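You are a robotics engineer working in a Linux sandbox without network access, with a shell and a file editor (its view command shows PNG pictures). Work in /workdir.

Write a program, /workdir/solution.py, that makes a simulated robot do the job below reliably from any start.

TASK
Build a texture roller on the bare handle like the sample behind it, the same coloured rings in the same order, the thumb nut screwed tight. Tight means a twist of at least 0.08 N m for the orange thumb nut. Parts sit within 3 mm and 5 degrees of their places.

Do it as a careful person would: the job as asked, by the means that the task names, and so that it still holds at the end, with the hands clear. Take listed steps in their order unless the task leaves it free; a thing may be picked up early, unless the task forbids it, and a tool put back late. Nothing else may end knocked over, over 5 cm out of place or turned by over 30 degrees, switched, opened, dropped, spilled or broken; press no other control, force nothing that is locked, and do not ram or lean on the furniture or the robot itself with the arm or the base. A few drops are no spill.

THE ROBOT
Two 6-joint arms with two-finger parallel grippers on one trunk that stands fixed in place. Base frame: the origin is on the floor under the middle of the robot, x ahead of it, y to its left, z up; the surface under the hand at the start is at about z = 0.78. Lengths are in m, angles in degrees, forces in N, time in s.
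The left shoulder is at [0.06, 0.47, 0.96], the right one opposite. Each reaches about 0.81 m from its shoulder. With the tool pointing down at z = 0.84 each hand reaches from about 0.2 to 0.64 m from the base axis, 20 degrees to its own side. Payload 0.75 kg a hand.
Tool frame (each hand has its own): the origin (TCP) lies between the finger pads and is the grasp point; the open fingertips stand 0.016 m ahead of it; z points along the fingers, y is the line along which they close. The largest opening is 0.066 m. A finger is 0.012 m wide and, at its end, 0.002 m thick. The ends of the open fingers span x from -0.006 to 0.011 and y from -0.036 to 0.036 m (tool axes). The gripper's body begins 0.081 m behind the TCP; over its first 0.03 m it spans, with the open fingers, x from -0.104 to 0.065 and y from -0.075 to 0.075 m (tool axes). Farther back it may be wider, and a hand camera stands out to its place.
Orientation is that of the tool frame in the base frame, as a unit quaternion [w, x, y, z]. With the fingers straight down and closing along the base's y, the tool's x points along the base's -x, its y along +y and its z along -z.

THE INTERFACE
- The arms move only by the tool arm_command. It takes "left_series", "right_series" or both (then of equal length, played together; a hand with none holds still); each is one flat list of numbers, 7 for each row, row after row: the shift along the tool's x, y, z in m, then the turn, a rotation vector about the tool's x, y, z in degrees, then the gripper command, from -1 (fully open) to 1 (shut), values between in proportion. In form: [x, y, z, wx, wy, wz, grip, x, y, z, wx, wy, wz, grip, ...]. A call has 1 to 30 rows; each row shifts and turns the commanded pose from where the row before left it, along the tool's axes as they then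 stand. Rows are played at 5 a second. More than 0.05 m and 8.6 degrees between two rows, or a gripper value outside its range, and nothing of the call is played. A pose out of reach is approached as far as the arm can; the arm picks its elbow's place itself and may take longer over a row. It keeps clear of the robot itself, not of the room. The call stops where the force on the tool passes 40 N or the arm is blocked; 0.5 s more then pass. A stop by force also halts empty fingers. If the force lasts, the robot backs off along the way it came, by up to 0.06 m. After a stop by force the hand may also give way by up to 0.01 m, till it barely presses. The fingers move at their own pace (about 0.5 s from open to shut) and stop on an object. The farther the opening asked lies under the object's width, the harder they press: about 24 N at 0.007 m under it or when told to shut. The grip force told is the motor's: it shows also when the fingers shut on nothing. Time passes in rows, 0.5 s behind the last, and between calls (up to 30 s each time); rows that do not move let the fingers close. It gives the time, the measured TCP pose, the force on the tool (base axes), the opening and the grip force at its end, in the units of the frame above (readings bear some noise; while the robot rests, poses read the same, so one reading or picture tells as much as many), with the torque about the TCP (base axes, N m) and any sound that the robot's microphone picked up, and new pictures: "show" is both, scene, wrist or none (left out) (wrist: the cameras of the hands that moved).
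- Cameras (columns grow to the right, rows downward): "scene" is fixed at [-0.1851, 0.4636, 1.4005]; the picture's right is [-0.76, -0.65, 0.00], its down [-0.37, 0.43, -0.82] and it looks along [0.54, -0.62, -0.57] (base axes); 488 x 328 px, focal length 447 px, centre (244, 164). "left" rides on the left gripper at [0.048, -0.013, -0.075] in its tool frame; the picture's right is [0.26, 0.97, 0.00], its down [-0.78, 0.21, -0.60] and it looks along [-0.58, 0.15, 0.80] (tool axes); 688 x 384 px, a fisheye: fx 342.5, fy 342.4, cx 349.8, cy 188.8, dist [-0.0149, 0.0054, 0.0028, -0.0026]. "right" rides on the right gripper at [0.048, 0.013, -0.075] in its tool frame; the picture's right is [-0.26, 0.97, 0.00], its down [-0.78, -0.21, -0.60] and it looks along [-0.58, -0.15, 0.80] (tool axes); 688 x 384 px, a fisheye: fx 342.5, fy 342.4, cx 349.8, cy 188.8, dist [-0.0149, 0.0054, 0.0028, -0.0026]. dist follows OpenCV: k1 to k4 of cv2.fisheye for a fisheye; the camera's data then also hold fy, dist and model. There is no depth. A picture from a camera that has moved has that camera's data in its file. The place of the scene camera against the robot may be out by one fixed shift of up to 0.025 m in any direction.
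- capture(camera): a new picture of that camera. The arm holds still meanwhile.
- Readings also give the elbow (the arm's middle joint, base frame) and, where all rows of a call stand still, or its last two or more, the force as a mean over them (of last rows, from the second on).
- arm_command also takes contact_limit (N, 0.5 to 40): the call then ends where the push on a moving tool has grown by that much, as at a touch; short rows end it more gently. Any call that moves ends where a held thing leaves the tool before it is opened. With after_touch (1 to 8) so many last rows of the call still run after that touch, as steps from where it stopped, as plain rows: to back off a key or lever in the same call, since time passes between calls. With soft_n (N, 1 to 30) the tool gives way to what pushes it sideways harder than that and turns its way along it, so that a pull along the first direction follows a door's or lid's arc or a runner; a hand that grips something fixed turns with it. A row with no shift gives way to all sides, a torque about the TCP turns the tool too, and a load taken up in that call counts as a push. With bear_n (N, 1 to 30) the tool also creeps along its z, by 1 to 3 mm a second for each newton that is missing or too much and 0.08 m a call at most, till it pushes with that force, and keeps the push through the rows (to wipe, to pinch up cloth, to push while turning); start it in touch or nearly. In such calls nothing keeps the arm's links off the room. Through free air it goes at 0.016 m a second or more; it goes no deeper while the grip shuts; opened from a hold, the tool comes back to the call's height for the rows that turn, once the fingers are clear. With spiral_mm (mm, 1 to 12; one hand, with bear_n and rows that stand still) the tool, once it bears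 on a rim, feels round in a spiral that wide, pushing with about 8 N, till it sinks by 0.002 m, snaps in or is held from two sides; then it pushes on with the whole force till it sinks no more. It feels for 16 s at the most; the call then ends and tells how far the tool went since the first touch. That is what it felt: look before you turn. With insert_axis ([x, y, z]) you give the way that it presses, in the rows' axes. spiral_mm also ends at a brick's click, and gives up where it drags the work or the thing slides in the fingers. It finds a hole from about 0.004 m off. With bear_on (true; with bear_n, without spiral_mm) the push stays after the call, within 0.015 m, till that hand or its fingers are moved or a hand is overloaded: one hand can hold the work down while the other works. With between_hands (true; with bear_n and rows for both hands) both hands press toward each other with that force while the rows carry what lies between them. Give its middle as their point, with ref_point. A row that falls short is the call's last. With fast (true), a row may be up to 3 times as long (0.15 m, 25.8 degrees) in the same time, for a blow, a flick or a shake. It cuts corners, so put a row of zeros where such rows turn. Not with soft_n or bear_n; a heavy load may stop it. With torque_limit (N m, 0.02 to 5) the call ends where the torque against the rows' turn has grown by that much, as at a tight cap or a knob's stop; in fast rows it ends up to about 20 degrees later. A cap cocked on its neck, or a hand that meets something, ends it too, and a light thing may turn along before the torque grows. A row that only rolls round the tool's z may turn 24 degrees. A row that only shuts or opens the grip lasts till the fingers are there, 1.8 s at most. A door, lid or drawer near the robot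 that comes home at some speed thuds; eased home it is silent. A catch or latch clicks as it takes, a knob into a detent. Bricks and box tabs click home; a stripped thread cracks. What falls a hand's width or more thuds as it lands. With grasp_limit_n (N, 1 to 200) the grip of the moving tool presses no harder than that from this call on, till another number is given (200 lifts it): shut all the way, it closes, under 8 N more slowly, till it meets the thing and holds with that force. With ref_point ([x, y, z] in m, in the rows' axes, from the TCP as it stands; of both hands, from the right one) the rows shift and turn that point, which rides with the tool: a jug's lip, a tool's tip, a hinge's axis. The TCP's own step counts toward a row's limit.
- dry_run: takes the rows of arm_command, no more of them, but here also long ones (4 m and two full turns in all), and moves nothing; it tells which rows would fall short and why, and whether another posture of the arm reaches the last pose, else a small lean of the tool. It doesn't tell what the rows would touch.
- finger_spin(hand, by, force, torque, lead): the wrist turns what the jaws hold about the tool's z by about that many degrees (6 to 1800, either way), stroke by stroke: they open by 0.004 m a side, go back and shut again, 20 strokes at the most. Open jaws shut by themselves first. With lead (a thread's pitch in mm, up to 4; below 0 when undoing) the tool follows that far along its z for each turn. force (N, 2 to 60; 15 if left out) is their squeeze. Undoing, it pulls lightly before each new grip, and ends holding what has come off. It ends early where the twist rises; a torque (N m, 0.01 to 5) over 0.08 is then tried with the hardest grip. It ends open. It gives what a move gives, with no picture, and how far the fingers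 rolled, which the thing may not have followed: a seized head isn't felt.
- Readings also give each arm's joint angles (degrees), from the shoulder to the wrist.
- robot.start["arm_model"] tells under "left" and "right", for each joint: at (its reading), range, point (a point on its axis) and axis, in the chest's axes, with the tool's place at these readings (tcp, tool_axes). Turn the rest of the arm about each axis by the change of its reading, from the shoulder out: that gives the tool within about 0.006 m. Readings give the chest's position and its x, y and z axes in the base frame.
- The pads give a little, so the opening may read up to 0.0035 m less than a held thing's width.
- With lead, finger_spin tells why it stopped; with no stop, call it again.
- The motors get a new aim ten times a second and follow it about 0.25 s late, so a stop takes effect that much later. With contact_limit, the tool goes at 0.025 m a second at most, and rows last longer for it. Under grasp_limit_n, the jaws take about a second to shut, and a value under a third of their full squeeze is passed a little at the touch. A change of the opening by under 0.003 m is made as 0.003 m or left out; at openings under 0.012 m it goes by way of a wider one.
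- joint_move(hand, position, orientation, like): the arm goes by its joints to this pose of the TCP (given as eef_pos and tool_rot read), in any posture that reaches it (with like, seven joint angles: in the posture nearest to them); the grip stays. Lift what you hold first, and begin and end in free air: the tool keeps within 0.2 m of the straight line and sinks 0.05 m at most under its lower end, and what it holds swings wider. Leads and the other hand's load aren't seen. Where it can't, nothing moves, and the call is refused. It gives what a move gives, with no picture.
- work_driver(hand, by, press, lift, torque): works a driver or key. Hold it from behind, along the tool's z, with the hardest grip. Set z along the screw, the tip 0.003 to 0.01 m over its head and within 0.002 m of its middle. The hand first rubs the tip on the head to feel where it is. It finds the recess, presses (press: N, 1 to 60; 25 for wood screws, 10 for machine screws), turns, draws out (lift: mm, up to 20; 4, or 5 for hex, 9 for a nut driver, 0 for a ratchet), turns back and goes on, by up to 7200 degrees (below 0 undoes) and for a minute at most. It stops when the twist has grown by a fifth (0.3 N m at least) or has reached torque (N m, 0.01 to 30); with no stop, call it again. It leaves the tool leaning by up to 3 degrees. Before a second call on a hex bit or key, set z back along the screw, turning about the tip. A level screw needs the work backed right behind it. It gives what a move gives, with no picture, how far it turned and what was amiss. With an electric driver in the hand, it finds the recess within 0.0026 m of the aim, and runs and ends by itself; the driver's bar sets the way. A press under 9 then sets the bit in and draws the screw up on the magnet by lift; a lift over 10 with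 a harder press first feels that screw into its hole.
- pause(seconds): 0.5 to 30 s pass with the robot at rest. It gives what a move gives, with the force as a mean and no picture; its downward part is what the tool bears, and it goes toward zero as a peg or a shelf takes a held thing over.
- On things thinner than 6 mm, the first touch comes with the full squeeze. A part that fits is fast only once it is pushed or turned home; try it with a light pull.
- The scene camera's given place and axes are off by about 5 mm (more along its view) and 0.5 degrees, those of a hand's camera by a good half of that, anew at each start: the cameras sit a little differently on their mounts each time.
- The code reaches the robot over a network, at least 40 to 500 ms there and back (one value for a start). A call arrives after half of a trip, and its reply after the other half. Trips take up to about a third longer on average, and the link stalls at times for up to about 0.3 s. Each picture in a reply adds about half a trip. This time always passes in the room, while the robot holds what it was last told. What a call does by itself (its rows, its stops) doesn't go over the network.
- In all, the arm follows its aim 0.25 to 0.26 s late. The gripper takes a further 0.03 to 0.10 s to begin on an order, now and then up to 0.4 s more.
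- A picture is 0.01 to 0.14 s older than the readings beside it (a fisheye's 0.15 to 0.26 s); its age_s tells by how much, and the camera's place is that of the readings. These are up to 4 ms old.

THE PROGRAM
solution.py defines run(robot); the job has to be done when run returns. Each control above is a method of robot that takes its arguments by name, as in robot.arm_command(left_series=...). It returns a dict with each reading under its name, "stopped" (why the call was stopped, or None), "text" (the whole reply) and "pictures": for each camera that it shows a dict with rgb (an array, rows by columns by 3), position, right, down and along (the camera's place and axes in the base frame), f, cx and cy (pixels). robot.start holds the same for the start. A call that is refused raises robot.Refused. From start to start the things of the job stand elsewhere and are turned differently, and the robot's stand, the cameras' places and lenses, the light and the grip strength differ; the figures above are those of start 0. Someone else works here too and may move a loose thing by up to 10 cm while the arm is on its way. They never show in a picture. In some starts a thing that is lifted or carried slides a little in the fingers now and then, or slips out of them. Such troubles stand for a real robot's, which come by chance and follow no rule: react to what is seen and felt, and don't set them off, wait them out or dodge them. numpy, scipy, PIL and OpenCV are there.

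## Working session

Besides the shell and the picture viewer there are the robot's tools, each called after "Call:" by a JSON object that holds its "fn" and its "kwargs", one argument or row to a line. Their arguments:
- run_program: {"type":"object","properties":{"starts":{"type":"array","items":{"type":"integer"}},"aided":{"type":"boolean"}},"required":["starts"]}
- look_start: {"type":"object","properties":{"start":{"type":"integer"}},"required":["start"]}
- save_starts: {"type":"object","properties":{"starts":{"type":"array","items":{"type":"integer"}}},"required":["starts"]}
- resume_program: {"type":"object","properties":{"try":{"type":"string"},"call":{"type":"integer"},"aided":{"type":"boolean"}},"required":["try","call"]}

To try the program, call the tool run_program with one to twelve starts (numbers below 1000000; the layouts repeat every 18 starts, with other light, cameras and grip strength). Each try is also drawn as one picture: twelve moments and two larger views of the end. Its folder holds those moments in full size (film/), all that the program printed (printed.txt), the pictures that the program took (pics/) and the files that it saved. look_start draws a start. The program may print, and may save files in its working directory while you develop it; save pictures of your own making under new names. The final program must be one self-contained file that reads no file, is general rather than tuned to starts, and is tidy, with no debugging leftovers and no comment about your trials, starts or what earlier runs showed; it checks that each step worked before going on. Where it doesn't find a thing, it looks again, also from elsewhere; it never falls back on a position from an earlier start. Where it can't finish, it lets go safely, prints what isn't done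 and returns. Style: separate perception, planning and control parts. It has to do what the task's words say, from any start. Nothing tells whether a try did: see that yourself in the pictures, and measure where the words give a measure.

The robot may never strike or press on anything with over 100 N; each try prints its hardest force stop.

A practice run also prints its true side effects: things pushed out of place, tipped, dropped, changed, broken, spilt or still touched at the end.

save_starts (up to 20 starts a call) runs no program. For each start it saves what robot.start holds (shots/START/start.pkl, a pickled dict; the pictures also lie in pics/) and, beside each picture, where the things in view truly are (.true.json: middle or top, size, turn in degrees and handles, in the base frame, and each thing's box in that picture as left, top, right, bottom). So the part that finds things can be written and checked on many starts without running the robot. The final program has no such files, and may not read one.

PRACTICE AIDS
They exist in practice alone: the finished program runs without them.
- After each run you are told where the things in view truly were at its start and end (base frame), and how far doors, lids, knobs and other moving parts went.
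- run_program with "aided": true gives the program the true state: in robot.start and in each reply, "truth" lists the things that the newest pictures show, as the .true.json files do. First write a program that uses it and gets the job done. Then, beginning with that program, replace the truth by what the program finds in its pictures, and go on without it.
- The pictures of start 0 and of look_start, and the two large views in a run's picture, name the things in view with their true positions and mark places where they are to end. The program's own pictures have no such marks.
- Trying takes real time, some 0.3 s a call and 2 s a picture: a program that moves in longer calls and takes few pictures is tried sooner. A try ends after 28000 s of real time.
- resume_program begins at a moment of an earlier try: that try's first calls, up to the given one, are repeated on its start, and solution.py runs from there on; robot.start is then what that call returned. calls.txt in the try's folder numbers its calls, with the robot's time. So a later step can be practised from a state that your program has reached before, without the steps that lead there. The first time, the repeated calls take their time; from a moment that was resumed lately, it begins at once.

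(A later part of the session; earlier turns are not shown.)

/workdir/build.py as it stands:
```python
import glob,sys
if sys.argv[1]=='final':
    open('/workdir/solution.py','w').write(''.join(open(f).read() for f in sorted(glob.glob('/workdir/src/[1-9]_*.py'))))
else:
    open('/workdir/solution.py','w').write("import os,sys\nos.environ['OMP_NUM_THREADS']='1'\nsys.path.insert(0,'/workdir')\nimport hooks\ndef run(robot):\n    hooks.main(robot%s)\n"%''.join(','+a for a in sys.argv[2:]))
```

```bash
cd /workdir && cat src/3_*.py
```

```text
# ----------------------------------------------------------------------------
# Perception: pictures
# ----------------------------------------------------------------------------

COLOURS = {'wood': (210, 163, 104), 'white': (235, 228, 212), 'orange': (232, 123, 36), 'black': (44, 39, 33),
           'red': (190, 52, 34), 'yellow': (205, 162, 20), 'green': (62, 125, 60), 'blue': (48, 57, 122),
           'purple': (117, 67, 126)}


def tint_and_level(rgb):
    """Hue and saturation as a point of the plane, and the logarithm of the brightness."""
    rgb = np.asarray(rgb, np.float32)
    hsv = cv2.cvtColor(rgb.reshape(1, -1, 3), cv2.COLOR_RGB2HSV).reshape(rgb.shape)
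    return hsv[..., 1] * np.exp(1j * DEG * hsv[..., 0]), np.log(hsv[..., 2] + 5)


def peaks(scores, least, spacing, count):
    """The cells of the highest scores, no two of them near each other in the last two axes."""
    scores, found = scores.copy(), []
    while len(found) < count and scores.max() > least:
        found.append(np.unravel_index(scores.argmax(), scores.shape))
        row, column = found[-1][-2:]
        scores[..., max(row - spacing, 0):row + spacing, max(column - spacing, 0):column + spacing] = 0
    return found


def stands_out(plan, inside, around):
    """How much fuller a plan is under one mask than under another, for every place of the masks."""
    kernel = inside / inside.sum() - around / around.sum()
    return cv2.filter2D(plan, -1, kernel.astype(np.float32), borderType=cv2.BORDER_CONSTANT)


def edge_field(rgb, blur):
    """Direction of the local edge as (cos, sin) of its doubled angle, shorter where it is faint."""
    level = np.log(cv2.GaussianBlur(rgb, (0, 0), blur) + 25)
    gx, gy = (cv2.Sobel(level, cv2.CV_32F, *order, scale=1 / 8) for order in ((1, 0), (0, 1)))
    xx, yy, xy = (gx * gx).sum(2), (gy * gy).sum(2), (gx * gy).sum(2)
    total = xx + yy + (0.05 / (0.5 + blur)) ** 2
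    return np.dstack([(xx - yy) / total, 2 * xy / total])


def roundness(rgb, radius):
    """How much of a circle of this radius lies on edges of an image, for every place of its centre."""
    y, x = np.mgrid[-int(radius) - 2:int(radius) + 3, -int(radius) - 2:int(radius) + 3]
    band = np.maximum(1.5 - np.abs(np.hypot(x, y) - radius), 0)
    kernel, field = band / band.sum() * np.exp(2j * np.arctan2(y, x)), edge_field(rgb, 0.8)
    return cv2.filter2D(field[..., 0], -1, kernel.real) + cv2.filter2D(field[..., 1], -1, kernel.imag)


class Picture:
    """One picture of a hand's fisheye camera."""

    def __init__(self, data):
        self.rgb = np.asarray(data['rgb'], np.float32)
        self.focal = np.array([data['f'], data['fy']])
        self.centre = np.array([data['cx'], data['cy']])
        self.bend = np.r_[np.asarray(data['dist'])[::-1], 1.0]
        self.soft = cv2.GaussianBlur(self.rgb, (0, 0), 0.6)
        rows, columns = self.rgb.shape[:2]
        u, v = np.meshgrid(np.arange(columns), np.arange(rows))
        self.clear = np.hypot(u - self.centre[0], v - self.centre[1]) < 0.98 * self.focal[0]
        self.clear[:3] = self.clear[-3:] = self.clear[:, :3] = self.clear[:, -3:] = False
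        self.edge_field = cache(partial(edge_field, self.rgb))

    def project(self, points):
        radius = np.hypot(points[..., 0], points[..., 1]) + 1e-12
        angle = np.minimum(np.arctan2(radius, points[..., 2]), 1.5)
        scale = angle * np.polyval(self.bend, angle ** 2) / radius
        return points[..., :2] * scale[..., None] * self.focal + self.centre

    @staticmethod
    def read(image, pixels):
        cells = np.clip(np.round(pixels).astype(int), 0, np.array(image.shape[1::-1]) - 1)
        return image[cells[..., 1], cells[..., 0]]

    def shows(self, pixels):
        return self.read(self.clear, pixels)

    @cached_property
    def balanced(self):
        """The picture with its brightness and colour cast evened out by the wood that it shows."""
        tint, level = tint_and_level(self.soft)
        wood = self.clear & (np.abs(tint - tint_and_level(COLOURS['wood'])[0]) < 0.17) & (level > np.log(60))
        return self.soft * (COLOURS['wood'] / np.median(self.soft[wood], 0)) if wood.sum() > 2000 else self.soft

    def likeness(self, pixels, colour):
        """From 0 to 1, and over a half where no other of COLOURS is nearer."""
        tint, level = tint_and_level(self.read(self.balanced, pixels))
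        tints, levels = tint_and_level(list(COLOURS.values()))
        too_far = np.maximum(np.abs(level[..., None] - levels + 0.2) - 0.65, 0)
        distances = np.hypot(np.abs(tint[..., None] - tints), 0.6 * too_far) + 1e-3
        index = list(COLOURS).index(colour)
        other = np.delete(distances, index, -1).min(-1)
        return other / (other + distances[..., index])

    @staticmethod
    def sample(image, pixels):
        grid = pixels.astype(np.float32)
        return cv2.remap(image, grid[..., 0], grid[..., 1], cv2.INTER_LINEAR, borderMode=cv2.BORDER_REPLICATE)

    def cover(self, points):
        """Leave out the convex area around some points given in the camera's frame."""
        between = (points[:, None] + points[None]).reshape(-1, 3) / 2
        hull = cv2.convexHull(np.round(self.project(between)).astype(np.int32))
        area = np.zeros(self.clear.shape, np.uint8)
        cv2.fillConvexPoly(area, hull, 1)
        cv2.polylines(area, [hull], True, 1, 6)
        self.clear &= area == 0

    def match(self, pixels, normals, weights, reach, blur):
        """How well edge points agree with the picture, for every shift up to `reach` pixels."""
        stride = 1 if blur < 1.5 else 2
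        shifts = np.arange(-(reach // stride), reach // stride + 1) * stride
        margin = reach + 1
        field = cv2.copyMakeBorder(self.edge_field(blur) * self.clear[..., None], *[margin] * 4, cv2.BORDER_CONSTANT)
        doubled = np.c_[normals[:, 0] ** 2 - normals[:, 1] ** 2, 2 * normals[:, 0] * normals[:, 1]]
        doubled = (doubled * (weights / weights.sum())[:, None]).astype(np.float32)
        scores = np.zeros((len(shifts), len(shifts)), np.float32)
        for (u, v), direction in zip(np.round(pixels).astype(int) + margin + shifts[0], doubled):
            scores += field[v:v + shifts[-1] * 2 + 1:stride, u:u + shifts[-1] * 2 + 1:stride] @ direction
        return scores, np.dstack(np.meshgrid(shifts, shifts)).astype(float)

    def nearest_edges(self, pixels, normals, reach):
        """Distance along each normal to the edge that suits best, and how distinct that edge is (0 to 1)."""
        runs = np.arange(-reach - 1, reach + 1.01, 0.5)
        line = pixels[:, None] + runs[:, None] * normals[:, None]
        sideways = 0.7 * normals[:, None, ::-1] * [-1, 1]
        profile = sum(self.sample(self.soft, line + k * sideways) for k in (-1, 0, 1)) / 3
        slope = np.linalg.norm(profile[:, 2:] - profile[:, :-2], axis=2)
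        contrast = slope / (profile[:, 1:-1].mean(2) + 25)
        distinct = (contrast ** 2 / (contrast ** 2 + 0.08 ** 2))[:, 1:-1]
        peak = (slope[:, 1:-1] >= slope[:, :-2]) & (slope[:, 1:-1] > slope[:, 2:])
        merit = peak * distinct * np.exp(-0.5 * (runs[2:-2] / (0.8 * reach)) ** 2)
        best, each = merit.argmax(1), np.arange(len(pixels))
        before, top, after = (slope[each, best + k] for k in range(3))
        fine = 0.25 * (before - after) / np.minimum(before - 2 * top + after, -1e-6)
        found = peak[each, best]
        return (runs[best + 2] + fine) * found, distinct[each, best] * found


# ----------------------------------------------------------------------------
# Perception: the frames of the scene and their joint estimate
# ----------------------------------------------------------------------------

def spread(sideways, vertical, tilt, yaw):
    """Standard deviations of a pose, from mm and degrees."""
    return np.array([sideways * MM] * 2 + [vertical * MM] + [tilt * DEG] * 2 + [yaw * DEG])


class Frame:
    """A pose under a parent frame; six numbers of the scene's state correct it."""

    def __init__(self, scene, name, shape=None):
        self.scene, self.name, self.shape = scene, name, shape
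        self.slot = scene.allocate(6)
        self.parent = self.local = None

    @property
    def known(self):
        return self.local is not None

    def put(self, parent, local, deviation):
        self.parent, self.local = parent, local
        self.scene.reset(self.slot, np.full(6, 1e-6))
        self.loosen(deviation)

    def loosen(self, deviation):
        """Allow for a movement with these standard deviations along the parent's axes."""
        axes = np.kron(np.eye(2), self.local[:3, :3])
        self.scene.cov[self.slot, self.slot] += axes.T @ np.diag(deviation ** 2) @ axes

    def forget(self):
        self.parent = self.local = None

    def within(self, other):
        return inverse(other.pose) @ self.pose

    @property
    def relative(self):
        return self.local @ step_pose(self.scene.state[self.slot])

    @property
    def pose(self):
        return self.relative if self.parent is None else self.parent.pose @ self.relative

    def jacobian(self):
        """The frame's twist in the world for a change of each number of the state."""
        J = np.zeros((6, len(self.scene.state))) if self.parent is None else self.parent.jacobian()
        T = self.pose
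        J[:3, self.slot] = np.c_[T[:3, :3], skew(T[:3, 3]) @ T[:3, :3]]
        J[3:, self.slot] = np.c_[np.zeros((3, 3)), T[:3, :3]]
        return J


class ToolFrame:
    """Where a hand truly is: its joint readings, plus an offset and some play in each joint."""

    OFFSET = np.array([2.5, 2.5, 2.5, 4, 4, 4]) * DEG
    PLAY = np.array([0.15, 0.12, 0.12, 0.25, 0.2, 0.25]) * DEG
    DRIFT = 0.1 * DEG

    def __init__(self, scene, chain, reading):
        self.scene, self.chain, self.hand = scene, chain, chain.hand
        self.parent = Frame(scene, 'stand')
        self.parent.put(None, np.eye(4), spread(3, 8, 0.4, 0.1))
        self.offset, self.play = scene.allocate(6), scene.allocate(6)
        scene.reset(self.offset, self.OFFSET)
        scene.reset(self.play, self.PLAY)
        self.joints = chain.read_joints(reading)
        self._solved = None, None
        self.follow(reading)

    def follow(self, reading):
        """Take over new readings; the farther a joint has turned, the less its former play tells."""
        self.read_pose, self.opening = self.chain.read_pose(reading), reading[self.hand + '_grip_width']
        self.twist = -self.read_pose[:3, 2] @ reading[self.hand + '_moment']
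        joints = self.chain.read_joints(reading)
        turned = np.abs(joints - self.joints)
        self.joints = joints
        kept = np.exp(-(turned + 0.1 * turned.max()) / (1.0 * DEG))
        scene = self.scene
        scene.state[self.play] *= kept
        scene.cov[self.play] *= kept[:, None]
        scene.cov[:, self.play] *= kept
        scene.cov[self.play, self.play] += np.diag(self.PLAY ** 2 * (1 - kept ** 2))
        scene.cov[self.offset, self.offset] += np.eye(6) * self.DRIFT ** 2 * turned[:5].max()

    @property
    def error(self):
        return self.scene.state[self.offset] + self.scene.state[self.play]

    def _forward(self):
        q = self.joints + self.error
        if not np.array_equal(q, self._solved[0]):
            self._solved = q, self.chain.forward(q)
        return self._solved[1]

    @property
    def pose(self):
        return self.parent.pose @ self._forward()[0]

    def jacobian(self):
        J = self.parent.jacobian()
        J[:, self.offset] = J[:, self.play] = self._forward()[1]
        return J

    def bend(self, T):
        return self.chain.bend(inverse(self.parent.pose) @ T)

    def posture(self, T):
        """The joint readings at which the tool is truly at `T`, or None."""
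        q = self.chain.solve(inverse(self.parent.pose) @ T)
        return None if q is None else q - self.error


class Scene:
    """A Kalman filter over both arms' errors and the poses of all things."""

    def __init__(self):
        self.state, self.cov = np.zeros(0), np.zeros((0, 0))
        self.things = []

    def allocate(self, count):
        start = len(self.state)
        self.state, self.cov = np.r_[self.state, np.zeros(count)], np.pad(self.cov, (0, count))
        self.reset(slice(start, start + count), np.ones(count))
        return slice(start, start + count)

    def reset(self, slot, deviation):
        self.state[slot] = self.cov[slot] = self.cov[:, slot] = 0
        self.cov[slot, slot] = np.diag(deviation ** 2)

    def save(self):
        return self.state.copy(), self.cov.copy()

    def restore(self, saved):
        self.state, self.cov = (array.copy() for array in saved)

    def add(self, thing):
        self.things.append(thing)
        return thing

    def solids(self):
        return [thing for thing in self.things if thing.known]


# ----------------------------------------------------------------------------
# Perception: fitting the scene to a picture
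# ----------------------------------------------------------------------------

class Outline:
    """The edge points of one thing that a camera should see."""

    def __init__(self, view, thing, spacing=2.5):
        self.view, self.thing = view, thing
        shape, T = thing.shape, inverse(view.camera.pose) @ thing.pose
        rays = inverse(T)[:3, 3] - shape.edges[:, :3]
        distances = np.linalg.norm(rays, axis=1)
        first, second = ((shape.edges[:, k:k + 3] * rays).sum(1) > 0 for k in (6, 9))
        drawn = (first != second) | (first & (shape.edges[:, 12] > 0))
        lengths = np.linalg.norm(np.cross(shape.edges[:, 3:6], rays), axis=1) * shape.steps / distances ** 2
        chosen = np.nonzero(drawn & (shape.ranks < lengths * view.picture.focal[0] / spacing))[0]
        chosen = chosen[view.sees(transform(thing.pose, shape.edges[chosen, :3]))]
        self.points, self.directions = shape.edges[chosen, :3], shape.edges[chosen, 3:6]
        self.weights = shape.weights[chosen] * np.where(first == second, 0.6, 1.0)[chosen]

    def __len__(self):
        return len(self.points)

    def project(self):
        """Pixels, edge normals, and each pixel's motion for a twist of the thing against the camera."""
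        picture, camera, T = self.view.picture, self.view.camera.pose, self.thing.pose
        world = transform(T, self.points)
        seen = transform(inverse(camera), world)
        pixels = picture.project(seen)
        slopes = np.stack([(picture.project(seen + 1e-5 * axis) - pixels) / 1e-5 for axis in camera[:3, :3]], -1)
        tangents = unit(np.einsum('nij,nj->ni', slopes, self.directions @ T[:3, :3].T))
        motion = np.concatenate([slopes, np.cross(world[:, None], slopes)], -1)
        return pixels, tangents[:, ::-1] * [-1, 1], motion

    def coupling(self):
        return self.thing.jacobian() - self.view.camera.jacobian()

    def agreement(self):
        """The share of the outline that lies on an edge of the picture, from about 0 to 1."""
        pixels, normals, _ = self.project()
        field = self.view.picture.sample(self.view.picture.edge_field(0.8), pixels[None])[0]
        along = field[:, 0] * (normals[:, 0] ** 2 - normals[:, 1] ** 2) + field[:, 1] * 2 * normals.prod(1)
        return float(np.average(along, weights=self.weights))

    def play(self, cov):
        """How the outline as a whole moves with the state, and the covariance of its place in pixels."""
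        H = self.project()[2].mean(0) @ self.coupling()
        return H, H @ cov @ H.T + 2.0 * np.eye(2)

    def slide(self, play, limit=90):
        """The shift in pixels at which it fits best: how far the fit exceeds chance, the shift, its covariance."""
        picture = self.view.picture
        pixels, normals, _ = self.project()
        inside = np.nonzero(picture.shows(pixels))[0]
        if len(inside) < View.FEWEST_POINTS:
            return -1.0, None, None
        reach = int(min(3 + 3.5 * np.sqrt(np.linalg.eigvalsh(play)[1]), limit))
        some = inside[::1 + len(inside) // 200]
        scores, shifts = picture.match(pixels[some], normals[some], self.weights[some], reach, 1.2 if reach < 25 else 2.0)
        merit = scores - 0.01 * np.einsum('...i,ij,...j', shifts, np.linalg.inv(play), shifts)
        best = np.unravel_index(merit.argmax(), merit.shape)
        rivals = shifts[merit > merit[best] - 0.05] - shifts[best]
        chance = 0.22 + 1.0 / np.sqrt(self.weights[inside].sum())
        return merit[best] - chance, shifts[best], rivals.T @ rivals / len(rivals) * 2 + np.eye(2)


class FingerOutline(Outline):
    """The straight edges of one open finger."""

    def __init__(self, view, tool, side, opening):
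        self.view, self.thing = view, tool
        points, directions = [], []
        for start, end in finger_points(FINGER_EDGES, side, opening):
            count = 12 + int(np.linalg.norm(end - start) / (1.5 * MM))
            points.append(np.linspace(start, end, count))
            directions.append(np.tile(unit(end - start), (count, 1)))
        self.points, self.directions = np.vstack(points), np.vstack(directions)
        self.weights = np.ones(len(self.points))


class View:
    """One picture together with the camera that took it."""

    FEWEST_POINTS = 14

    def __init__(self, scene, camera, picture):
        self.scene, self.camera, self.picture = scene, camera, picture

    def pixels(self, world):
        return self.picture.project(transform(inverse(self.camera.pose), world))

    def sees(self, world):
        """Which points of the world are in the picture and not hidden."""
        camera = self.camera.pose
        visible = ((world - camera[:3, 3]) @ camera[:3, 2] > 0.01) & self.picture.shows(self.pixels(world))
        for other in self.scene.solids():
            into = inverse(other.pose)
            eye = transform(into, camera[:3, 3])
            rays = unit(transform(into, world) - eye)
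            near = np.linalg.norm(np.cross(rays, other.shape.middle - eye), axis=1) < other.shape.radius
            for prism in other.shape.prisms:
                tried = np.nonzero(visible & near)[0]
                if len(tried):
                    visible[tried] = ~prism.hides(transform(into, world[tried]), eye)
        return visible

    def outlines(self, things):
        found = (Outline(self, thing) for thing in things)
        return [outline for outline in found if len(outline) >= self.FEWEST_POINTS]

    def agreement(self, things):
        outlines = self.outlines(things)
        weights = [outline.weights.sum() for outline in outlines]
        return np.average([outline.agreement() for outline in outlines], weights=weights) if outlines else 0.0

    def colour_likeness(self, thing):
        """How much a thing's visible surface looks like its colour; None if that cannot be told."""
        if thing.kind.colour is None:
            return None
        T, skin = thing.pose, thing.shape.skin
        world = transform(T, skin[:, :3])
        facing = (unit(self.camera.pose[:3, 3] - world) * (skin[:, 3:] @ T[:3, :3].T)).sum(1) > 0.25
        world = world[facing & self.sees(world)]
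        return self.picture.likeness(self.pixels(world), thing.kind.colour).mean() if len(world) > 3 else None

    def plan_of(self, colour, world):
        """The likeness to a colour over a grid of points of the world; it is low where they don't show."""
        plan = self.picture.likeness(self.pixels(world), colour).astype(np.float32)
        high = plan > 0.3
        plan[high] = np.where(self.sees(world[high]), plan[high], 0.2)
        return plan

    def circles_in(self, world, radius):
        """The roundness over a grid of points of the world, for a radius in its cells; 0 where they don't show."""
        pixels = self.pixels(world)
        plan = roundness(self.picture.sample(self.picture.rgb, pixels), radius)
        high = plan > 0.2
        plan[high] *= self.sees(world[high])
        return plan

    def hide_fingers(self, opening):
        into = inverse(self.camera.relative)
        for side in (-1, 1):
            for piece in FINGER_PIECES:
                self.picture.cover(transform(into, finger_points(piece, side, opening)))

    def fit_fingers(self, opening):
        """Find how the camera sits on its mount from where the empty fingers show."""
        prior = self.scene.state.copy()
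        outlines = [FingerOutline(self, self.camera.parent, side, opening) for side in (-1, 1)]
        self.align(outlines)
        cov = self.refine(outlines, prior, (6, 4, 3, 2, 2))
        if min(outline.agreement() for outline in outlines) < 0.7:
            self.scene.state = prior
            return False
        self.scene.cov = cov
        return True

    def fit(self, things, anchor=None, limit=90):
        """Correct the scene so that the outlines of the things lie on the picture's edges.

        An anchor is brought into place first, by `limit` pixels at most, to narrow the search for the others.
        """
        scene = self.scene
        prior, cov = scene.save()
        if anchor:
            self.align(self.outlines([anchor]), limit)
            scene.cov = 4 * self.refine(self.outlines([anchor]), prior, (8, 6, 5, 4, 3))
        self.align(self.outlines(things))
        if np.abs(scene.state - prior).max() > 0.02:
            self.align(self.outlines(things))
        scene.cov = cov
        self.refine(self.outlines(things), prior, (6, 4, 3, 3) if anchor else (4, 3, 3))
        scene.cov = self.refine(self.outlines(things), prior, (2, 2, 1.5))

    def align(self, outlines, limit=90):
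        """Coarse step: slide each outline over the picture as a whole, the surest thing first."""
        scene = self.scene
        cov = scene.cov.copy()
        waiting = list(outlines)
        while waiting:
            outline, H, play = max(((outline, *outline.play(cov)) for outline in waiting),
                                   key=lambda each: min(each[0].weights.sum(), 120) / np.trace(each[2]) ** 0.25)
            waiting.remove(outline)
            merit, shift, noise = outline.slide(play, limit)
            if merit > 0:
                gain = cov @ H.T @ np.linalg.inv(H @ cov @ H.T + noise)
                scene.state += gain @ shift
                cov -= gain @ H @ cov

    def refine(self, outlines, prior, reaches):
        """Fine step: draw each edge point to the nearest edge. Returns the covariance that results."""
        scene = self.scene
        information = np.linalg.inv(scene.cov)
        for reach in reaches:
            A, b = information.copy(), information @ (prior - scene.state)
            for outline in outlines:
                pixels, normals, motion = outline.project()
                misses, distinct = self.picture.nearest_edges(pixels, normals, reach)
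                weights = outline.weights * distinct / (1 + (misses / (0.25 * reach)) ** 2)
                weights /= 0.8 ** 2 * (1 + weights.sum() / 300)
                rows = np.einsum('ni,nij->nj', normals, motion)
                coupling = outline.coupling()
                A += coupling.T @ (rows.T * weights) @ rows @ coupling
                b += coupling.T @ (rows.T @ (weights * misses))
            scene.state += np.linalg.solve(A, b)
        cov = np.linalg.inv(A)
        return (cov + cov.T) / 2
```

```bash
cd /workdir && cat src/4_*.py
```

```text
# ----------------------------------------------------------------------------
# Perception: finding things and keeping track of them
# ----------------------------------------------------------------------------

class Guess(NamedTuple):
    shape: Shape
    parent: object
    local: np.ndarray
    deviation: np.ndarray


class Part(Frame):
    """A loose part. Its parent is the board while it lies about, a tool while it is held, else the handle."""

    def __init__(self, scene, name):
        self.kind = KINDS[name]
        super().__init__(scene, name, self.kind.shapes[0])
        self.seat = None
        self.last_place = None
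        self.pedestals = [np.array(spot) * MM for owner, (spot, _) in PEDESTALS.items() if owner == name]

    @property
    def held(self):
        return isinstance(self.parent, ToolFrame)

    def adopt(self, guess):
        self.shape = guess.shape
        self.put(guess.parent, guess.local, guess.deviation)

    def turned(self, parent, local, deviation):
        """Guesses at a pose: with either face up and at every yaw, where that shows."""
        yaws = np.arange(-45, 45, 7.5) * DEG if self.kind.square else [0.0]
        return [Guess(shape, parent, local @ upright(0, 0, 0, yaw), deviation)
                for shape, yaw in product(self.kind.shapes, yaws)]


class Eyes:
    """Keeps the scene up to date from the readings and from the cameras of both hands."""

    CELL = 3 * MM
    LIKELY, SURE, CERTAIN = 0.45, 0.62, 0.85
    IN_HAND = np.r_[np.array([2.0, 1.0, 2.0]) * MM, np.array([1.5, 3.0, 3.0]) * DEG]

    def __init__(self, robot):
        self.robot = robot
        self.scene = scene = Scene()
        self.tools, self.cameras, self.unfitted = {}, {}, set(HANDS)
        for hand in HANDS:
            tool = self.tools[hand] = ToolFrame(scene, Chain(robot.start, hand), robot.start)
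            data = robot.start['pictures'][hand]
            camera = pose(data['position'], nearest_rotation(np.c_[data['right'], data['down'], data['along']]))
            self.cameras[hand] = Frame(scene, 'camera')
            self.cameras[hand].put(tool, inverse(tool.read_pose) @ camera, spread(2, 4, 0.3, 0.3))
        self.board = scene.add(Frame(scene, 'board', board_shape()))
        self.label = scene.add(Frame(scene, 'label', label_shape()))
        self.sample = scene.add(Frame(scene, 'sample', sample_shape([])))
        self.handle = scene.add(Frame(scene, 'handle', handle_shape()))
        self.parts = {name: scene.add(Part(scene, name)) for name in KINDS}

    def follow(self, reading):
        for tool in self.tools.values():
            tool.follow(reading)

    def view(self, hand, reply=None):
        """A new picture of a hand's camera, or the one that came with a reply."""
        reply = reply or self.robot.capture(camera=hand)
        view = View(self.scene, self.cameras[hand], Picture(reply['pictures'][hand]))
        opening = self.tools[hand].opening
        if hand in self.unfitted and opening > 60 * MM and view.fit_fingers(opening):
            self.unfitted.remove(hand)
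        view.hide_fingers(opening)
        return view

    def look(self, hand, without=None):
        """Take a picture and fit the scene to it; parts that are not where they lay are forgotten."""
        view, saved = self.view(hand), self.scene.save()
        while True:
            things = [thing for thing in self.scene.solids() if thing is not without]
            view.fit(things)
            if view.agreement(things) < 0.25:
                self.scene.restore(saved)
                return view
            looks = {thing: view.colour_likeness(thing) for thing in things if self.lies_about(thing)}
            gone = [part for part, likeness in looks.items() if likeness is not None and likeness < 0.27]
            if not gone:
                return view
            self.scene.restore(saved)
            for part in gone:
                self.lose(part)

    def lies_about(self, thing):
        return isinstance(thing, Part) and thing.parent is self.board

    def lose(self, part):
        if part.known:
            part.last_place = part.within(self.board)[:3, 3]
        part.forget()

    def level_handle(self):
        """The handle stands flat again, somewhere within its cleats."""
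        T = self.handle.relative
        self.handle.put(self.board, upright(T[0, 3], T[1, 3], 0, heading(T)), spread(0.8, 0.2, 0.15, 0.4))

    # The fixture

    def find_fixture(self, view):
        """Find the board by its white label, and check it by the sample and the handle beside that."""
        scene, fixture = self.scene, [self.board, self.label, self.sample, self.handle]
        saved = scene.save()
        for place in self.label_places(view):
            self.board.put(None, place @ upright(*np.multiply(LABEL_SPOT, -MM), 0), spread(40, 8, 0.1, 8))
            self.label.put(self.board, np.eye(4), spread(0.05, 0.05, 0.01, 0.01))
            self.sample.put(self.board, upright(*np.multiply(SAMPLE_SPOT, MM), 0), spread(0.7, 0.2, 0.2, 1))
            self.handle.put(self.board, upright(*np.multiply(AXLE_SPOT, MM), 0), spread(0.7, 0.2, 0.2, 0.4))
            view.fit(fixture, self.label, 10)
            if self.shows_fixture(view) and view.agreement([self.sample]) > 0.55:
                return True
            scene.restore(saved)
        for thing in fixture:
            thing.forget()
        return False

    def recognise_fixture(self, view):
        """Fit a first picture of the other hand, whose errors are still unknown, to the fixture."""
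        saved = self.scene.save()
        for first in (self.label, self.sample):
            view.fit([self.board, self.label, self.sample, self.handle], first, 120)
            if self.shows_fixture(view):
                return True
            self.scene.restore(saved)
        return False

    def shows_fixture(self, view):
        return view.agreement([self.label]) > 0.65 and view.agreement([self.board, self.handle]) > 0.35

    def label_places(self, view):
        x, y = np.meshgrid(np.arange(0.15, 0.8, self.CELL), np.arange(-0.5, 0.5, self.CELL), indexing='ij')
        world = np.dstack([x, y, np.full_like(x, TABLE_HEIGHT + BOARD_THICKNESS * MM)])
        plan = view.plan_of('white', world)
        cells = np.moveaxis(np.mgrid[-22:23, -22:23], 0, -1) * self.CELL / MM
        yaws, scores = np.arange(-90, 90, 5) * DEG, []
        for yaw in yaws:
            outside = (np.abs(cells @ rotation(UP * yaw)[:2, :2]) - np.array(LABEL_SIZE) / 2).max(-1)
            scores.append(stands_out(plan, outside < 0, (outside > 2) & (outside < 12)))
        return [upright(*world[row, column], yaws[k] + flip)
                for k, row, column in peaks(np.array(scores), 0.2, 10, 4) for flip in (0, np.pi)]

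    def read_rings(self, view, axle):
        """The colours of the rings on the sample or the handle, bottom first; None if any is in doubt."""
        eye = view.camera.within(axle)[:3, 3]
        angles = np.arctan2(eye[1], eye[0]) + np.linspace(-0.8, 0.8, 15)
        order = []
        for seat in RING_SEATS:
            wall = [(23.3 * np.cos(a), 23.3 * np.sin(a), seat + z) for a, z in product(angles, (4.5, 6.5, 8.5))]
            world = transform(axle.pose, np.array(wall) * MM)
            pixels = view.pixels(world[view.sees(world)])
            if len(pixels) < 20:
                return None
            votes = {colour: (view.picture.likeness(pixels, colour) > 0.5).mean() for colour in RING_OUTLINES}
            order.append(max(votes, key=votes.get))
            if votes[order[-1]] < max(0.5, 0.7 * sum(votes.values())):
                return None
        return order if len(set(order)) == len(order) else None

    # Loose parts

    def take_stock(self, view):
        """Look for the parts whose places are unknown; those with a pedestal only there."""
        for name in (*RING_OUTLINES, 'nut', 'disc', 'washer', 'core'):
            part = self.parts[name]
            if not part.known:
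                places = part.pedestals or self.likely_places(view, part)
                self.choose(view, part, [self.standing(part, place, 4) for place in places], self.SURE)

    def find(self, view, part):
        """Search the whole picture for a part."""
        self.lose(part)
        places = part.pedestals + self.likely_places(view, part)
        return (self.choose(view, part, self.on_axle(part) + [self.standing(part, at, 4) for at in places], self.SURE)
                or self.choose(view, part, [self.toppled(part, at, 8) for at in places], self.SURE)
                or self.choose(view, part, [self.standing(part, at, 4, propped=True) for at in places], self.SURE))

    def watch(self, hand, part):
        """Take a picture and measure a part anew. Returns whether it is still near where it was."""
        view = self.look(hand, without=part)
        parent, local = part.parent, part.relative
        if part.held:
            former, (steady, *slid) = Guess(part.shape, parent, local, self.IN_HAND), self.in_hand(part)
            if self.choose(view, part, [steady], self.CERTAIN) or self.choose(view, part, [steady, *slid], self.LIKELY, 0.1):
                return True
            part.adopt(former)
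            return False
        if parent is self.handle:
            nearby = self.on_axle(part)
        elif lean(local) < 8 * DEG:
            nearby = [self.standing(part, local[:3, 3], 3, heading(local))]
        else:
            nearby = [[Guess(part.shape, parent, local, spread(3, 1, 2, 4))]]
        return self.choose(view, part, nearby, self.LIKELY)

    def choose(self, view, part, groups, least, margin=0.03):
        """Fit the most promising guesses of each group, and keep the best that the picture bears out.

        A later group has to beat an earlier one by the margin.
        """
        scene, best = self.scene, None
        self.lose(part)
        saved = scene.save()
        for guesses in groups:
            ratings = [self.rate(view, part, guess) for guess in guesses]
            least = best[0] + margin if best else least
            for index in np.argsort(ratings)[::-1][:2]:
                if ratings[index] > -0.12:
                    part.adopt(guesses[index])
                    view.fit([part])
                    belief = self.belief(view, part)
                    if belief > least and not self.overlaps(part):
                        best, least = (belief, guesses[index], scene.save()), belief + 0.02
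                    scene.restore(saved)
        part.forget()
        if best:
            part.adopt(best[1])
            scene.restore(best[2])
        return part.known

    def rate(self, view, part, guess):
        part.adopt(guess)
        outlines = view.outlines([part])
        return outlines[0].slide(outlines[0].play(self.scene.cov)[1], 45)[0] if outlines else -1.0

    @staticmethod
    def belief(view, part):
        """How well the picture bears out a part's pose: near 1 for a good fit."""
        outlines = view.outlines([part])
        if not outlines:
            return 0.0
        edges = (outlines[0].agreement() - 0.6 / np.sqrt(outlines[0].weights.sum())) / part.kind.crispness
        likeness = view.colour_likeness(part)
        if likeness is None:
            return edges - (0.15 if part.kind.colour else 0.0)
        return edges - 3 * max(0.0, 0.42 - likeness)

    def overlaps(self, part):
        """Whether a part would lie where another one does, or on the pedestal of another."""
        if not self.lies_about(part):
            return False
        middle = transform(part.relative, part.shape.middle)[:2]
        for other in self.parts.values():
            taken = other.pedestals + ([transform(other.relative, other.shape.middle)[:2]] if self.lies_about(other) else [])
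            if other is not part and any(np.linalg.norm(spot - middle) < 0.45 * other.shape.width for spot in taken):
                return True
        return False

    def likely_places(self, view, part):
        """Places on the board or the table where a patch of the part's colour, or else a circle of its size, shows."""
        cell = self.CELL if part.kind.colour else 1 * MM
        x, y = np.meshgrid(np.arange(-0.17, 0.2, cell), np.arange(-0.56, 0.32, cell), indexing='ij')
        places = np.dstack([x, y, floor_height(np.dstack([x, y]))])
        world = transform(self.board.pose, places + UP * min(part.shape.height, 7 * MM))
        radius = part.shape.width / 2 / cell
        if part.kind.colour:
            radii = np.hypot(*np.mgrid[-14:15, -14:15]) / radius
            scores = stands_out(view.plan_of(part.kind.colour, world), radii < 1, (radii > 1.1) & (radii < 1.7))
        else:
            scores = view.circles_in(world, radius) - 0.15
        return [places[peak] for peak in peaks(scores, 0.15, int(24 * MM / cell), 6)]

    def standing(self, part, place, error, yaw=0.0, propped=False):
        """Guesses of a part that stands near a place, on its pedestal if there is one."""
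        x, y, z = place[0], place[1], floor_height(place)
        for spot in part.pedestals:
            if np.linalg.norm(place[:2] - spot) < 9 * MM:
                z = PEDESTAL_HEIGHT * MM
        if propped:
            return part.turned(self.board, upright(x, y, z + 5 * MM, yaw), spread(error, 4, 12, 4))
        return part.turned(self.board, upright(x, y, z, yaw), spread(error, 0.5, 0.5, 4))

    def toppled(self, part, place, error):
        """Guesses of a part that lies on its side near a place."""
        if part.kind.lying is None:
            return []
        rest = part.shape.rested(rotation((0, part.kind.lying, 0)))
        return [Guess(part.shape, self.board, upright(*place, yaw) @ rest, spread(error, 1, 2, 6))
                for yaw in np.arange(0, 360, 10) * DEG]

    def on_axle(self, part):
        """Guesses of a part that is home on the axle, or has stuck on the way."""
        if part.seat is None:
            return []
        return [[guess for height in np.arange(part.seat, AXLE_TOP + 2 * MM, 3 * MM)
                 for guess in part.turned(self.handle, upright(0, 0, height), spread(0.7, 1.5, 2, 4))]]

    def in_hand(self, part):
        """Guesses of a held part: first as it was, then slid or swung between the fingers."""
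        tool, local = part.parent, part.relative
        swung = [[Guess(part.shape, tool, pose(FINGERTIP, rotation((0, angle, 0))) @ pose(-FINGERTIP) @ local, 2 * self.IN_HAND)
                  for angle in np.array(angles) * DEG] for angles in ((0,), (-10, 10), (-20, 20), (-45, -30, 30, 45))]
        return [part.turned(tool, local, self.IN_HAND), *swung]
```

```bash
cd /workdir && cat src/5_*.py src/6_*.py; python build.py dev; cat solution.py
```

```text
# ----------------------------------------------------------------------------
# Planning
# ----------------------------------------------------------------------------

JOINT_MARGINS = np.array([3, 3, 10, 10, 10, 10]) * DEG


class Placement(NamedTuple):
    cost: float
    base: Frame         # the handle, or the board when the part is only set down
    place: np.ndarray   # the part's pose in that frame


class Hold(NamedTuple):
    cost: float
    hand: str
    grip: np.ndarray    # the tool's pose in the part's frame


def cheapest(options):
    best = min(options, key=lambda option: option[0], default=(np.inf,))
    return best if np.isfinite(best[0]) else None


def outward_axis(tool, position):
    """A turn about this axis makes the fingers point away from the shoulder."""
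    return unit(np.cross(position - tool.chain.shoulder, UP))


def stretch(tool, T):
    """The cost of a pose that needs a straight elbow or a leaning hand."""
    bend = tool.bend(T)
    if bend < 15 * DEG:
        return np.inf
    return (max(42 * DEG - bend, 0) / (10 * DEG)) ** 2 + (lean(T) / (20 * DEG)) ** 2


def strain(tool, T):
    """The cost of a pose for the whole arm; infinite near a joint's limit or a straight wrist."""
    cost = stretch(tool, T)
    q = tool.posture(T) if np.isfinite(cost) else None
    low, high = tool.chain.limits.T
    if q is None or (np.minimum(q - low, high - q) < JOINT_MARGINS).any() or q[4] < 20 * DEG:
        return np.inf
    return cost + (max(45 * DEG - q[4], 0) / (15 * DEG)) ** 2 + (q[3] / (45 * DEG)) ** 2 + (q[5] / (200 * DEG)) ** 2


class Routes:
    """Poses to look from, to rest in and to screw in, and the ways to them."""

    DOWN_SIGHT = np.array([-35, 0, 185]) * MM
    SIDE_SIGHT = np.array([-140, 0, 110]) * MM
    HEADROOM = 32 * MM
    WOUND_BACK = -150 * DEG

    def __init__(self, eyes):
        self.eyes = eyes

    @staticmethod
    def rest(hand):
        side = 1 if hand == 'left' else -1
        return hand_pose((0.29, side * 0.38, 1.02), -side * 20 * DEG)

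    def viewpoint(self, target, yaw=0.0, sight=DOWN_SIGHT, hands=HANDS):
        """The hand and the pose that best bring a point into a line of sight clear of the fingers."""
        options = []
        for hand, tilt in product(hands, np.arange(0, 31, 5) * DEG):
            tool = self.eyes.tools[hand]
            R = rotation(outward_axis(tool, target) * tilt) @ hand_pose(target, yaw)[:3, :3]
            ray = R @ sight
            T = pose(target + ray * sight[2] / ray[2], R)
            options.append((strain(tool, T), hand, T))
        best = cheapest(options)
        return best[1:] if best else None

    def viewpoints(self, targets, yaws=(0, 50, -50), **options):
        """Views of some points: first all from one side, then from the next."""
        for yaw, target in product(np.radians(yaws), targets):
            found = self.viewpoint(np.asarray(target), yaw, **options)
            if found:
                yield found

    def spinner(self, tool, position):
        """The tool pointing down at a place, with its last joint wound back for a stroke."""
        T = hand_pose(position)
        q = tool.posture(T)
        return None if q is None else T @ upright(0, 0, 0, self.WOUND_BACK - tool.chain.roll_sense * q[5])

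    def eased(self, tool, T):
        """The pose, leaned just as far as it takes to keep the elbow bent."""
        axis = outward_axis(tool, T[:3, 3])
        leaned = (displaced(T, np.r_[0, 0, 0, axis * angle]) for angle in np.arange(60) * DEG)
        return next((each for each in leaned if tool.bend(each) > 26 * DEG), T)

    def route(self, tool, goal):
        """Three legs of poses: up, across above everything that stands on the board, and down."""
        start, goal = tool.pose, self.eased(tool, goal)
        end = tool.posture(goal)
        if end is None:
            raise Trouble(f'the {tool.hand} hand cannot reach its goal')
        count = 1 + int(max(np.linalg.norm((goal - start)[:2, 3]) / (30 * MM), np.abs(end - tool.joints).max() / (7 * DEG)))
        turns = [(tool.parent.pose @ tool.chain.forward(q + tool.error)[0])[:3, :3]
                 for q in np.linspace(tool.joints, end, count + 1)]
        points = np.vstack([*gripper_points(66 * MM)] + [
            transform(part.relative, part.shape.points) for part in self.eyes.parts.values() if part.parent is tool])
        floor = self.eyes.board.pose[2, 3] if self.eyes.board.known else TABLE_HEIGHT + 40 * MM
        across = []
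        for position, R in zip(np.linspace(start[:3, 3], goal[:3, 3], count + 1), turns):
            lowest = position[2] + (points @ R[2]).min()
            across.append(raised(pose(position, R), max(0.0, floor + ROLLER_TOP + self.HEADROOM - lowest)))
        legs = self.plumb_line(start, across[0]), across[1:], self.plumb_line(across[-1], goal)
        return [[self.eased(tool, T) for T in leg] for leg in legs]

    @staticmethod
    def plumb_line(start, end):
        return list(np.linspace(start, end, 2 + int(abs(end[2, 3] - start[2, 3]) / (18 * MM)))[1:])


class Handling:
    """Chooses how to hold one part and where to put it, as things stand now."""

    YAWS = np.arange(0, 360, 15) * DEG
    QUARTERS = YAWS[::6]
    HOVER = 7 * MM
    DETOUR = 4.0

    def __init__(self, eyes, part):
        self.eyes, self.part, self.kind = eyes, part, part.kind
        self.obstacles = [(inverse(thing.pose), prism) for thing in eyes.scene.solids() if thing is not part
                          for prism in thing.shape.prisms if prism.solid is not None]
        self.into_board = inverse(eyes.board.pose)
        self._costs, self._spots = {}, {}

    def distances(self, points):
        return np.min([prism.distances(transform(into, points)) for into, prism in self.obstacles], 0)

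    def heights(self, points, margin=0.0):
        local = transform(self.into_board, points)
        return local[:, 2] - floor_height(local, margin)

    def off_floor(self, T):
        """The pose, raised if the fingertips would be in the board or the table."""
        tips = transform(T, gripper_points(self.kind.opening)[0])
        return raised(T, max(0.0, 0.3 * MM - self.heights(tips, 3 * MM).min()))

    def cost(self, hand, T, rise):
        """The cost of coming straight down on a pose from some height, and of opening the fingers there."""
        key = hand, np.round(T, 4).tobytes()
        if key not in self._costs:
            cost = strain(self.eyes.tools[hand], raised(T, rise))
            self._costs[key] = cost + self.crowding(T) if np.isfinite(cost) else cost
        return self._costs[key]

    def crowding(self, T):
        fingers, body = (transform(T, points) for points in gripper_points(self.kind.opening))
        distances = self.distances(np.vstack([fingers, body]))
        finger_room = distances[:len(fingers)].min()
        off_base = np.maximum(body[:, 0] - BASE_FRONT, body[:, 2] - BASE_TOP)
        body_room = min(distances[len(fingers):].min(), self.heights(body).min(), off_base.min())
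        if finger_room < 0.8 * MM or body_room < 4 * MM:
            return np.inf
        return (3 * MM / finger_room) ** 2 + (12 * MM / body_room) ** 2

    def hold(self, near=None):
        """The hand and the grip that are best for both taking the part and putting it in its next place.

        A tool that is already `near` is kept as it stands unless that costs much more.
        """
        part, kind, best = self.part, self.kind, Hold(np.inf, None, None)
        pitches = np.arange(0, 41, 10) if lean(part.pose) < 45 * DEG else np.arange(40, 101, 5)
        for pitch, sign, yaw, hand in product(pitches * DEG, (1, -1), self.QUARTERS if kind.square else self.YAWS, HANDS):
            ideal = part.pose @ hand_pose(UP * kind.waist, yaw, sign * pitch) @ pose(UP * kind.bite - FINGERTIP)
            T = self.off_floor(ideal)
            cost = ((T - ideal)[2, 3] / (2 * MM)) ** 2
            if near:
                cost += 3 * min(np.linalg.norm(difference(T, near.pose)[3:]) / (45 * DEG) + (hand != near.hand), 1.0) ** 2
            if abs(T[2, 1]) > 0.35 or T[2, 2] > -0.5 or cost + stretch(self.eyes.tools[hand], T) >= best.cost:
                continue
            cost += self.cost(hand, T, 20 * MM)
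            grip = inverse(part.pose) @ T
            placement = self.placement(hand, grip) if cost < best.cost else None
            if placement and cost + placement.cost < best.cost:
                best = Hold(cost + placement.cost, hand, grip)
        if best.hand is None:
            raise Trouble(f'no hand can take the {part.name}')
        return best

    def placement(self, hand, grip):
        """On the axle if the hand gets there well with this grip, else where it can be taken up better."""
        direct = self.on_axle(hand, grip)
        if direct and direct.cost < self.DETOUR:
            return direct
        return cheapest(option for option in (direct, self.on_board(hand, grip)) if option)

    def on_axle(self, hand, grip):
        handle, core = self.eyes.handle, self.eyes.parts['core']
        keyed = self.kind.square and self.part is not core
        places = [upright(0, 0, self.kind.let_go, yaw)
                  for yaw in (heading(core.relative) + self.QUARTERS if keyed else self.YAWS)]
        rise = AXLE_TOP + self.HOVER - self.kind.let_go
        return cheapest(Placement(self.cost(hand, handle.pose @ place @ grip, rise), handle, place) for place in places)

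    def on_board(self, hand, grip):
        board = self.eyes.board
        options = []
        for (onward, spot), yaw in product(self.free_spots(hand), self.YAWS):
            place = upright(*spot, yaw)
            T = self.off_floor(board.pose @ place @ grip)
            options.append(Placement(self.DETOUR + onward + self.cost(hand, T, 20 * MM), board, place))
        return cheapest(options)

    def as_it_hangs(self, hand):
        """A place on the board for the part in its present attitude."""
        spot = self.free_spots(hand)[0][1]
        return Placement(np.inf, self.eyes.board, pose(spot) @ self.part.shape.rested(self.part.within(self.eyes.board)[:3, :3]))

    def free_spots(self, hand):
        """Bare spots of the board that this hand reaches, each with the cost of the way on to the axle."""
        if hand not in self._spots:
            board, label, tools = self.eyes.board, self.eyes.label, self.eyes.tools
            spots = np.array(list(product(np.arange(-96, 97, 12), np.arange(-240, 241, 12), [0]))) * MM
            world = transform(board.pose, spots)
            room = np.minimum(self.distances(world), label.shape.prisms[0].distances(spots)) - self.part.shape.width / 2
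            axle = transform(self.eyes.handle.pose, UP * (AXLE_TOP + self.HOVER + self.kind.waist))
            last_leg = {each: self.reach(tools[each], axle, 25 * DEG) for each in HANDS}
            options = []
            for spot, place, gap in zip(spots, world + UP * (self.kind.waist + 20 * MM), room):
                if gap > 8 * MM:
                    onward = min(self.reach(tools[each], place, 0) + last_leg[each] for each in HANDS) + (10 * MM / gap) ** 2
                    options.append((onward + self.reach(tools[hand], place, 25 * DEG), onward, spot))
            options.sort(key=lambda option: option[0])
            self._spots[hand] = [option[1:] for option in options[:4:3]]
        return self._spots[hand]

    @staticmethod
    def reach(tool, position, most):
        """The least stretch with which the fingertips get to a place, leaning no more than `most`."""
        axis = outward_axis(tool, position)
        return min(stretch(tool, pose(position, rotation(axis * tilt) @ DOWNWARD) @ pose(-FINGERTIP * UP))
                   for tilt in np.arange(0, most + DEG, 12 * DEG))


# ----------------------------------------------------------------------------
# Control
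# ----------------------------------------------------------------------------

class Arm:
    """Moves one hand. Goals are true poses; commands are in the terms of the arm's readings."""

    MOST_ROWS, ROW_SHIFT, ROW_TURN, WIDEST = 30, 35 * MM, 8 * DEG, 66 * MM
    MOST_LEAD = 20 * MM   # a command farther below the hand than this is more than friction can explain
    STILL = np.zeros(6)

    def __init__(self, robot, eyes, hand):
        self.robot, self.eyes, self.hand = robot, eyes, hand
        self.tool = eyes.tools[hand]
        self.command, self.grip = self.tool.read_pose, -1.0

    def send(self, steps, **options):
        """Play steps of the commanded pose along its own axes. Returns why the robot stopped, or None."""
        for first in range(0, len(steps), self.MOST_ROWS):
            some = steps[first:first + self.MOST_ROWS]
            rows = [[*step[:3], *np.degrees(step[3:]), self.grip] for step in some]
            try:
                reply = self.robot.arm_command(**{self.hand + '_series': np.ravel(rows).tolist()}, **options)
            except self.robot.Refused as refusal:
                raise Trouble(f'the robot refused a move: {refusal}') from refusal
            self.eyes.follow(reply)
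            stopped = reply['stopped'] or ('a pose is out of reach' if 'out of reach' in reply['text'] else None)
            if stopped:
                self.command = self.tool.read_pose
                return stopped
            for step in some:
                self.command = self.command @ step_pose(step)
        return None

    def play(self, *legs):
        """Go through some lists of commands, and pause after each list."""
        steps, last = [], self.command
        for leg in legs:
            for command in leg:
                start, d = last, difference(command, last)
                count = 1 + int(max(np.linalg.norm(d[:3]) / self.ROW_SHIFT, np.linalg.norm(d[3:]) / self.ROW_TURN))
                for k in range(1, count + 1):
                    T = displaced(start, d * k / count)
                    steps.append(difference(inverse(last) @ T, np.eye(4)))
                    last = T
            steps.append(self.STILL)
        stopped = self.send(steps)
        if stopped:
            raise Trouble(f'the {self.hand} arm was stopped: {stopped}')

    def aim(self, goal):
        """What the arm reads when its tool is truly at the goal."""
        q = self.tool.posture(goal)
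        if q is None:
            raise Trouble(f'the {self.hand} hand cannot reach its goal')
        return self.tool.chain.forward(q)[0]

    def follow(self, legs):
        self.play(*[[self.aim(T) for T in leg] for leg in legs])

    def shift(self, goal):
        """Go to a near goal in one move, keeping the lead that the command has over the arm."""
        self.play([displaced(self.command, difference(self.aim(goal), self.tool.read_pose))])

    def settle(self, goal, point=FINGERTIP, aside=1.0 * MM, above=1.0 * MM, below=3.0 * MM):
        """Creep till a point of the tool is at its goal; it sinks only while it is in line above that."""
        for count in range(50):
            miss = transform(goal, point) - transform(self.tool.pose, point)
            step = 0.7 * difference(self.aim(goal), self.tool.read_pose)
            off = max(np.hypot(*miss[:2]) / aside, np.linalg.norm(step[3:]) / DEG) / (1 + count / 25)
            if off < 1 and -above < miss[2] < below:
                return
            if miss[2] >= below:
                step[2] = max(step[2], 3 * MM)
            else:
                step[2] = np.clip(step[2], -2.5 * MM, -1 * MM) if miss[2] <= -above and off < 1.5 else 0.0
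            if step[2] < 0 and self.command[2, 3] < self.tool.read_pose[2, 3] - self.MOST_LEAD:
                raise Trouble(f'the {self.hand} hand is held up')
            self.play([displaced(self.command, step)])
        raise Trouble(f'the {self.hand} hand does not settle')

    def open_to(self, width=WIDEST):
        self.set_grip(max(-1.0, 1 - 2 * width / self.WIDEST))

    def shut(self):
        self.set_grip(1.0)

    def set_grip(self, grip):
        if grip != self.grip:
            self.grip = grip
            self.send([self.STILL] * 3)

    def holds(self, width):
        return self.grip == 1.0 and 0.8 * width - 2 * MM < self.tool.opening < 1.1 * width + 3 * MM

    @property
    def rolled(self):
        """The angle of the last joint, counted about the tool's z."""
        return self.tool.chain.roll_sense * self.tool.joints[5]

    def roll(self, angle, per_row, **options):
        count = 1 + int(abs(angle) / per_row - 1e-6)
        return self.send([np.r_[0, 0, 0, 0, 0, angle / count]] * count, **options)

    def turn_about(self, point, angle):
        """Turn about a line along the tool's z through one of its points."""
        self.play([self.command @ upright(*point, angle) @ pose(-point)], [])
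import os,sys
os.environ['OMP_NUM_THREADS']='1'
sys.path.insert(0,'/workdir')
import hooks
def run(robot):
    hooks.main(robot)
```

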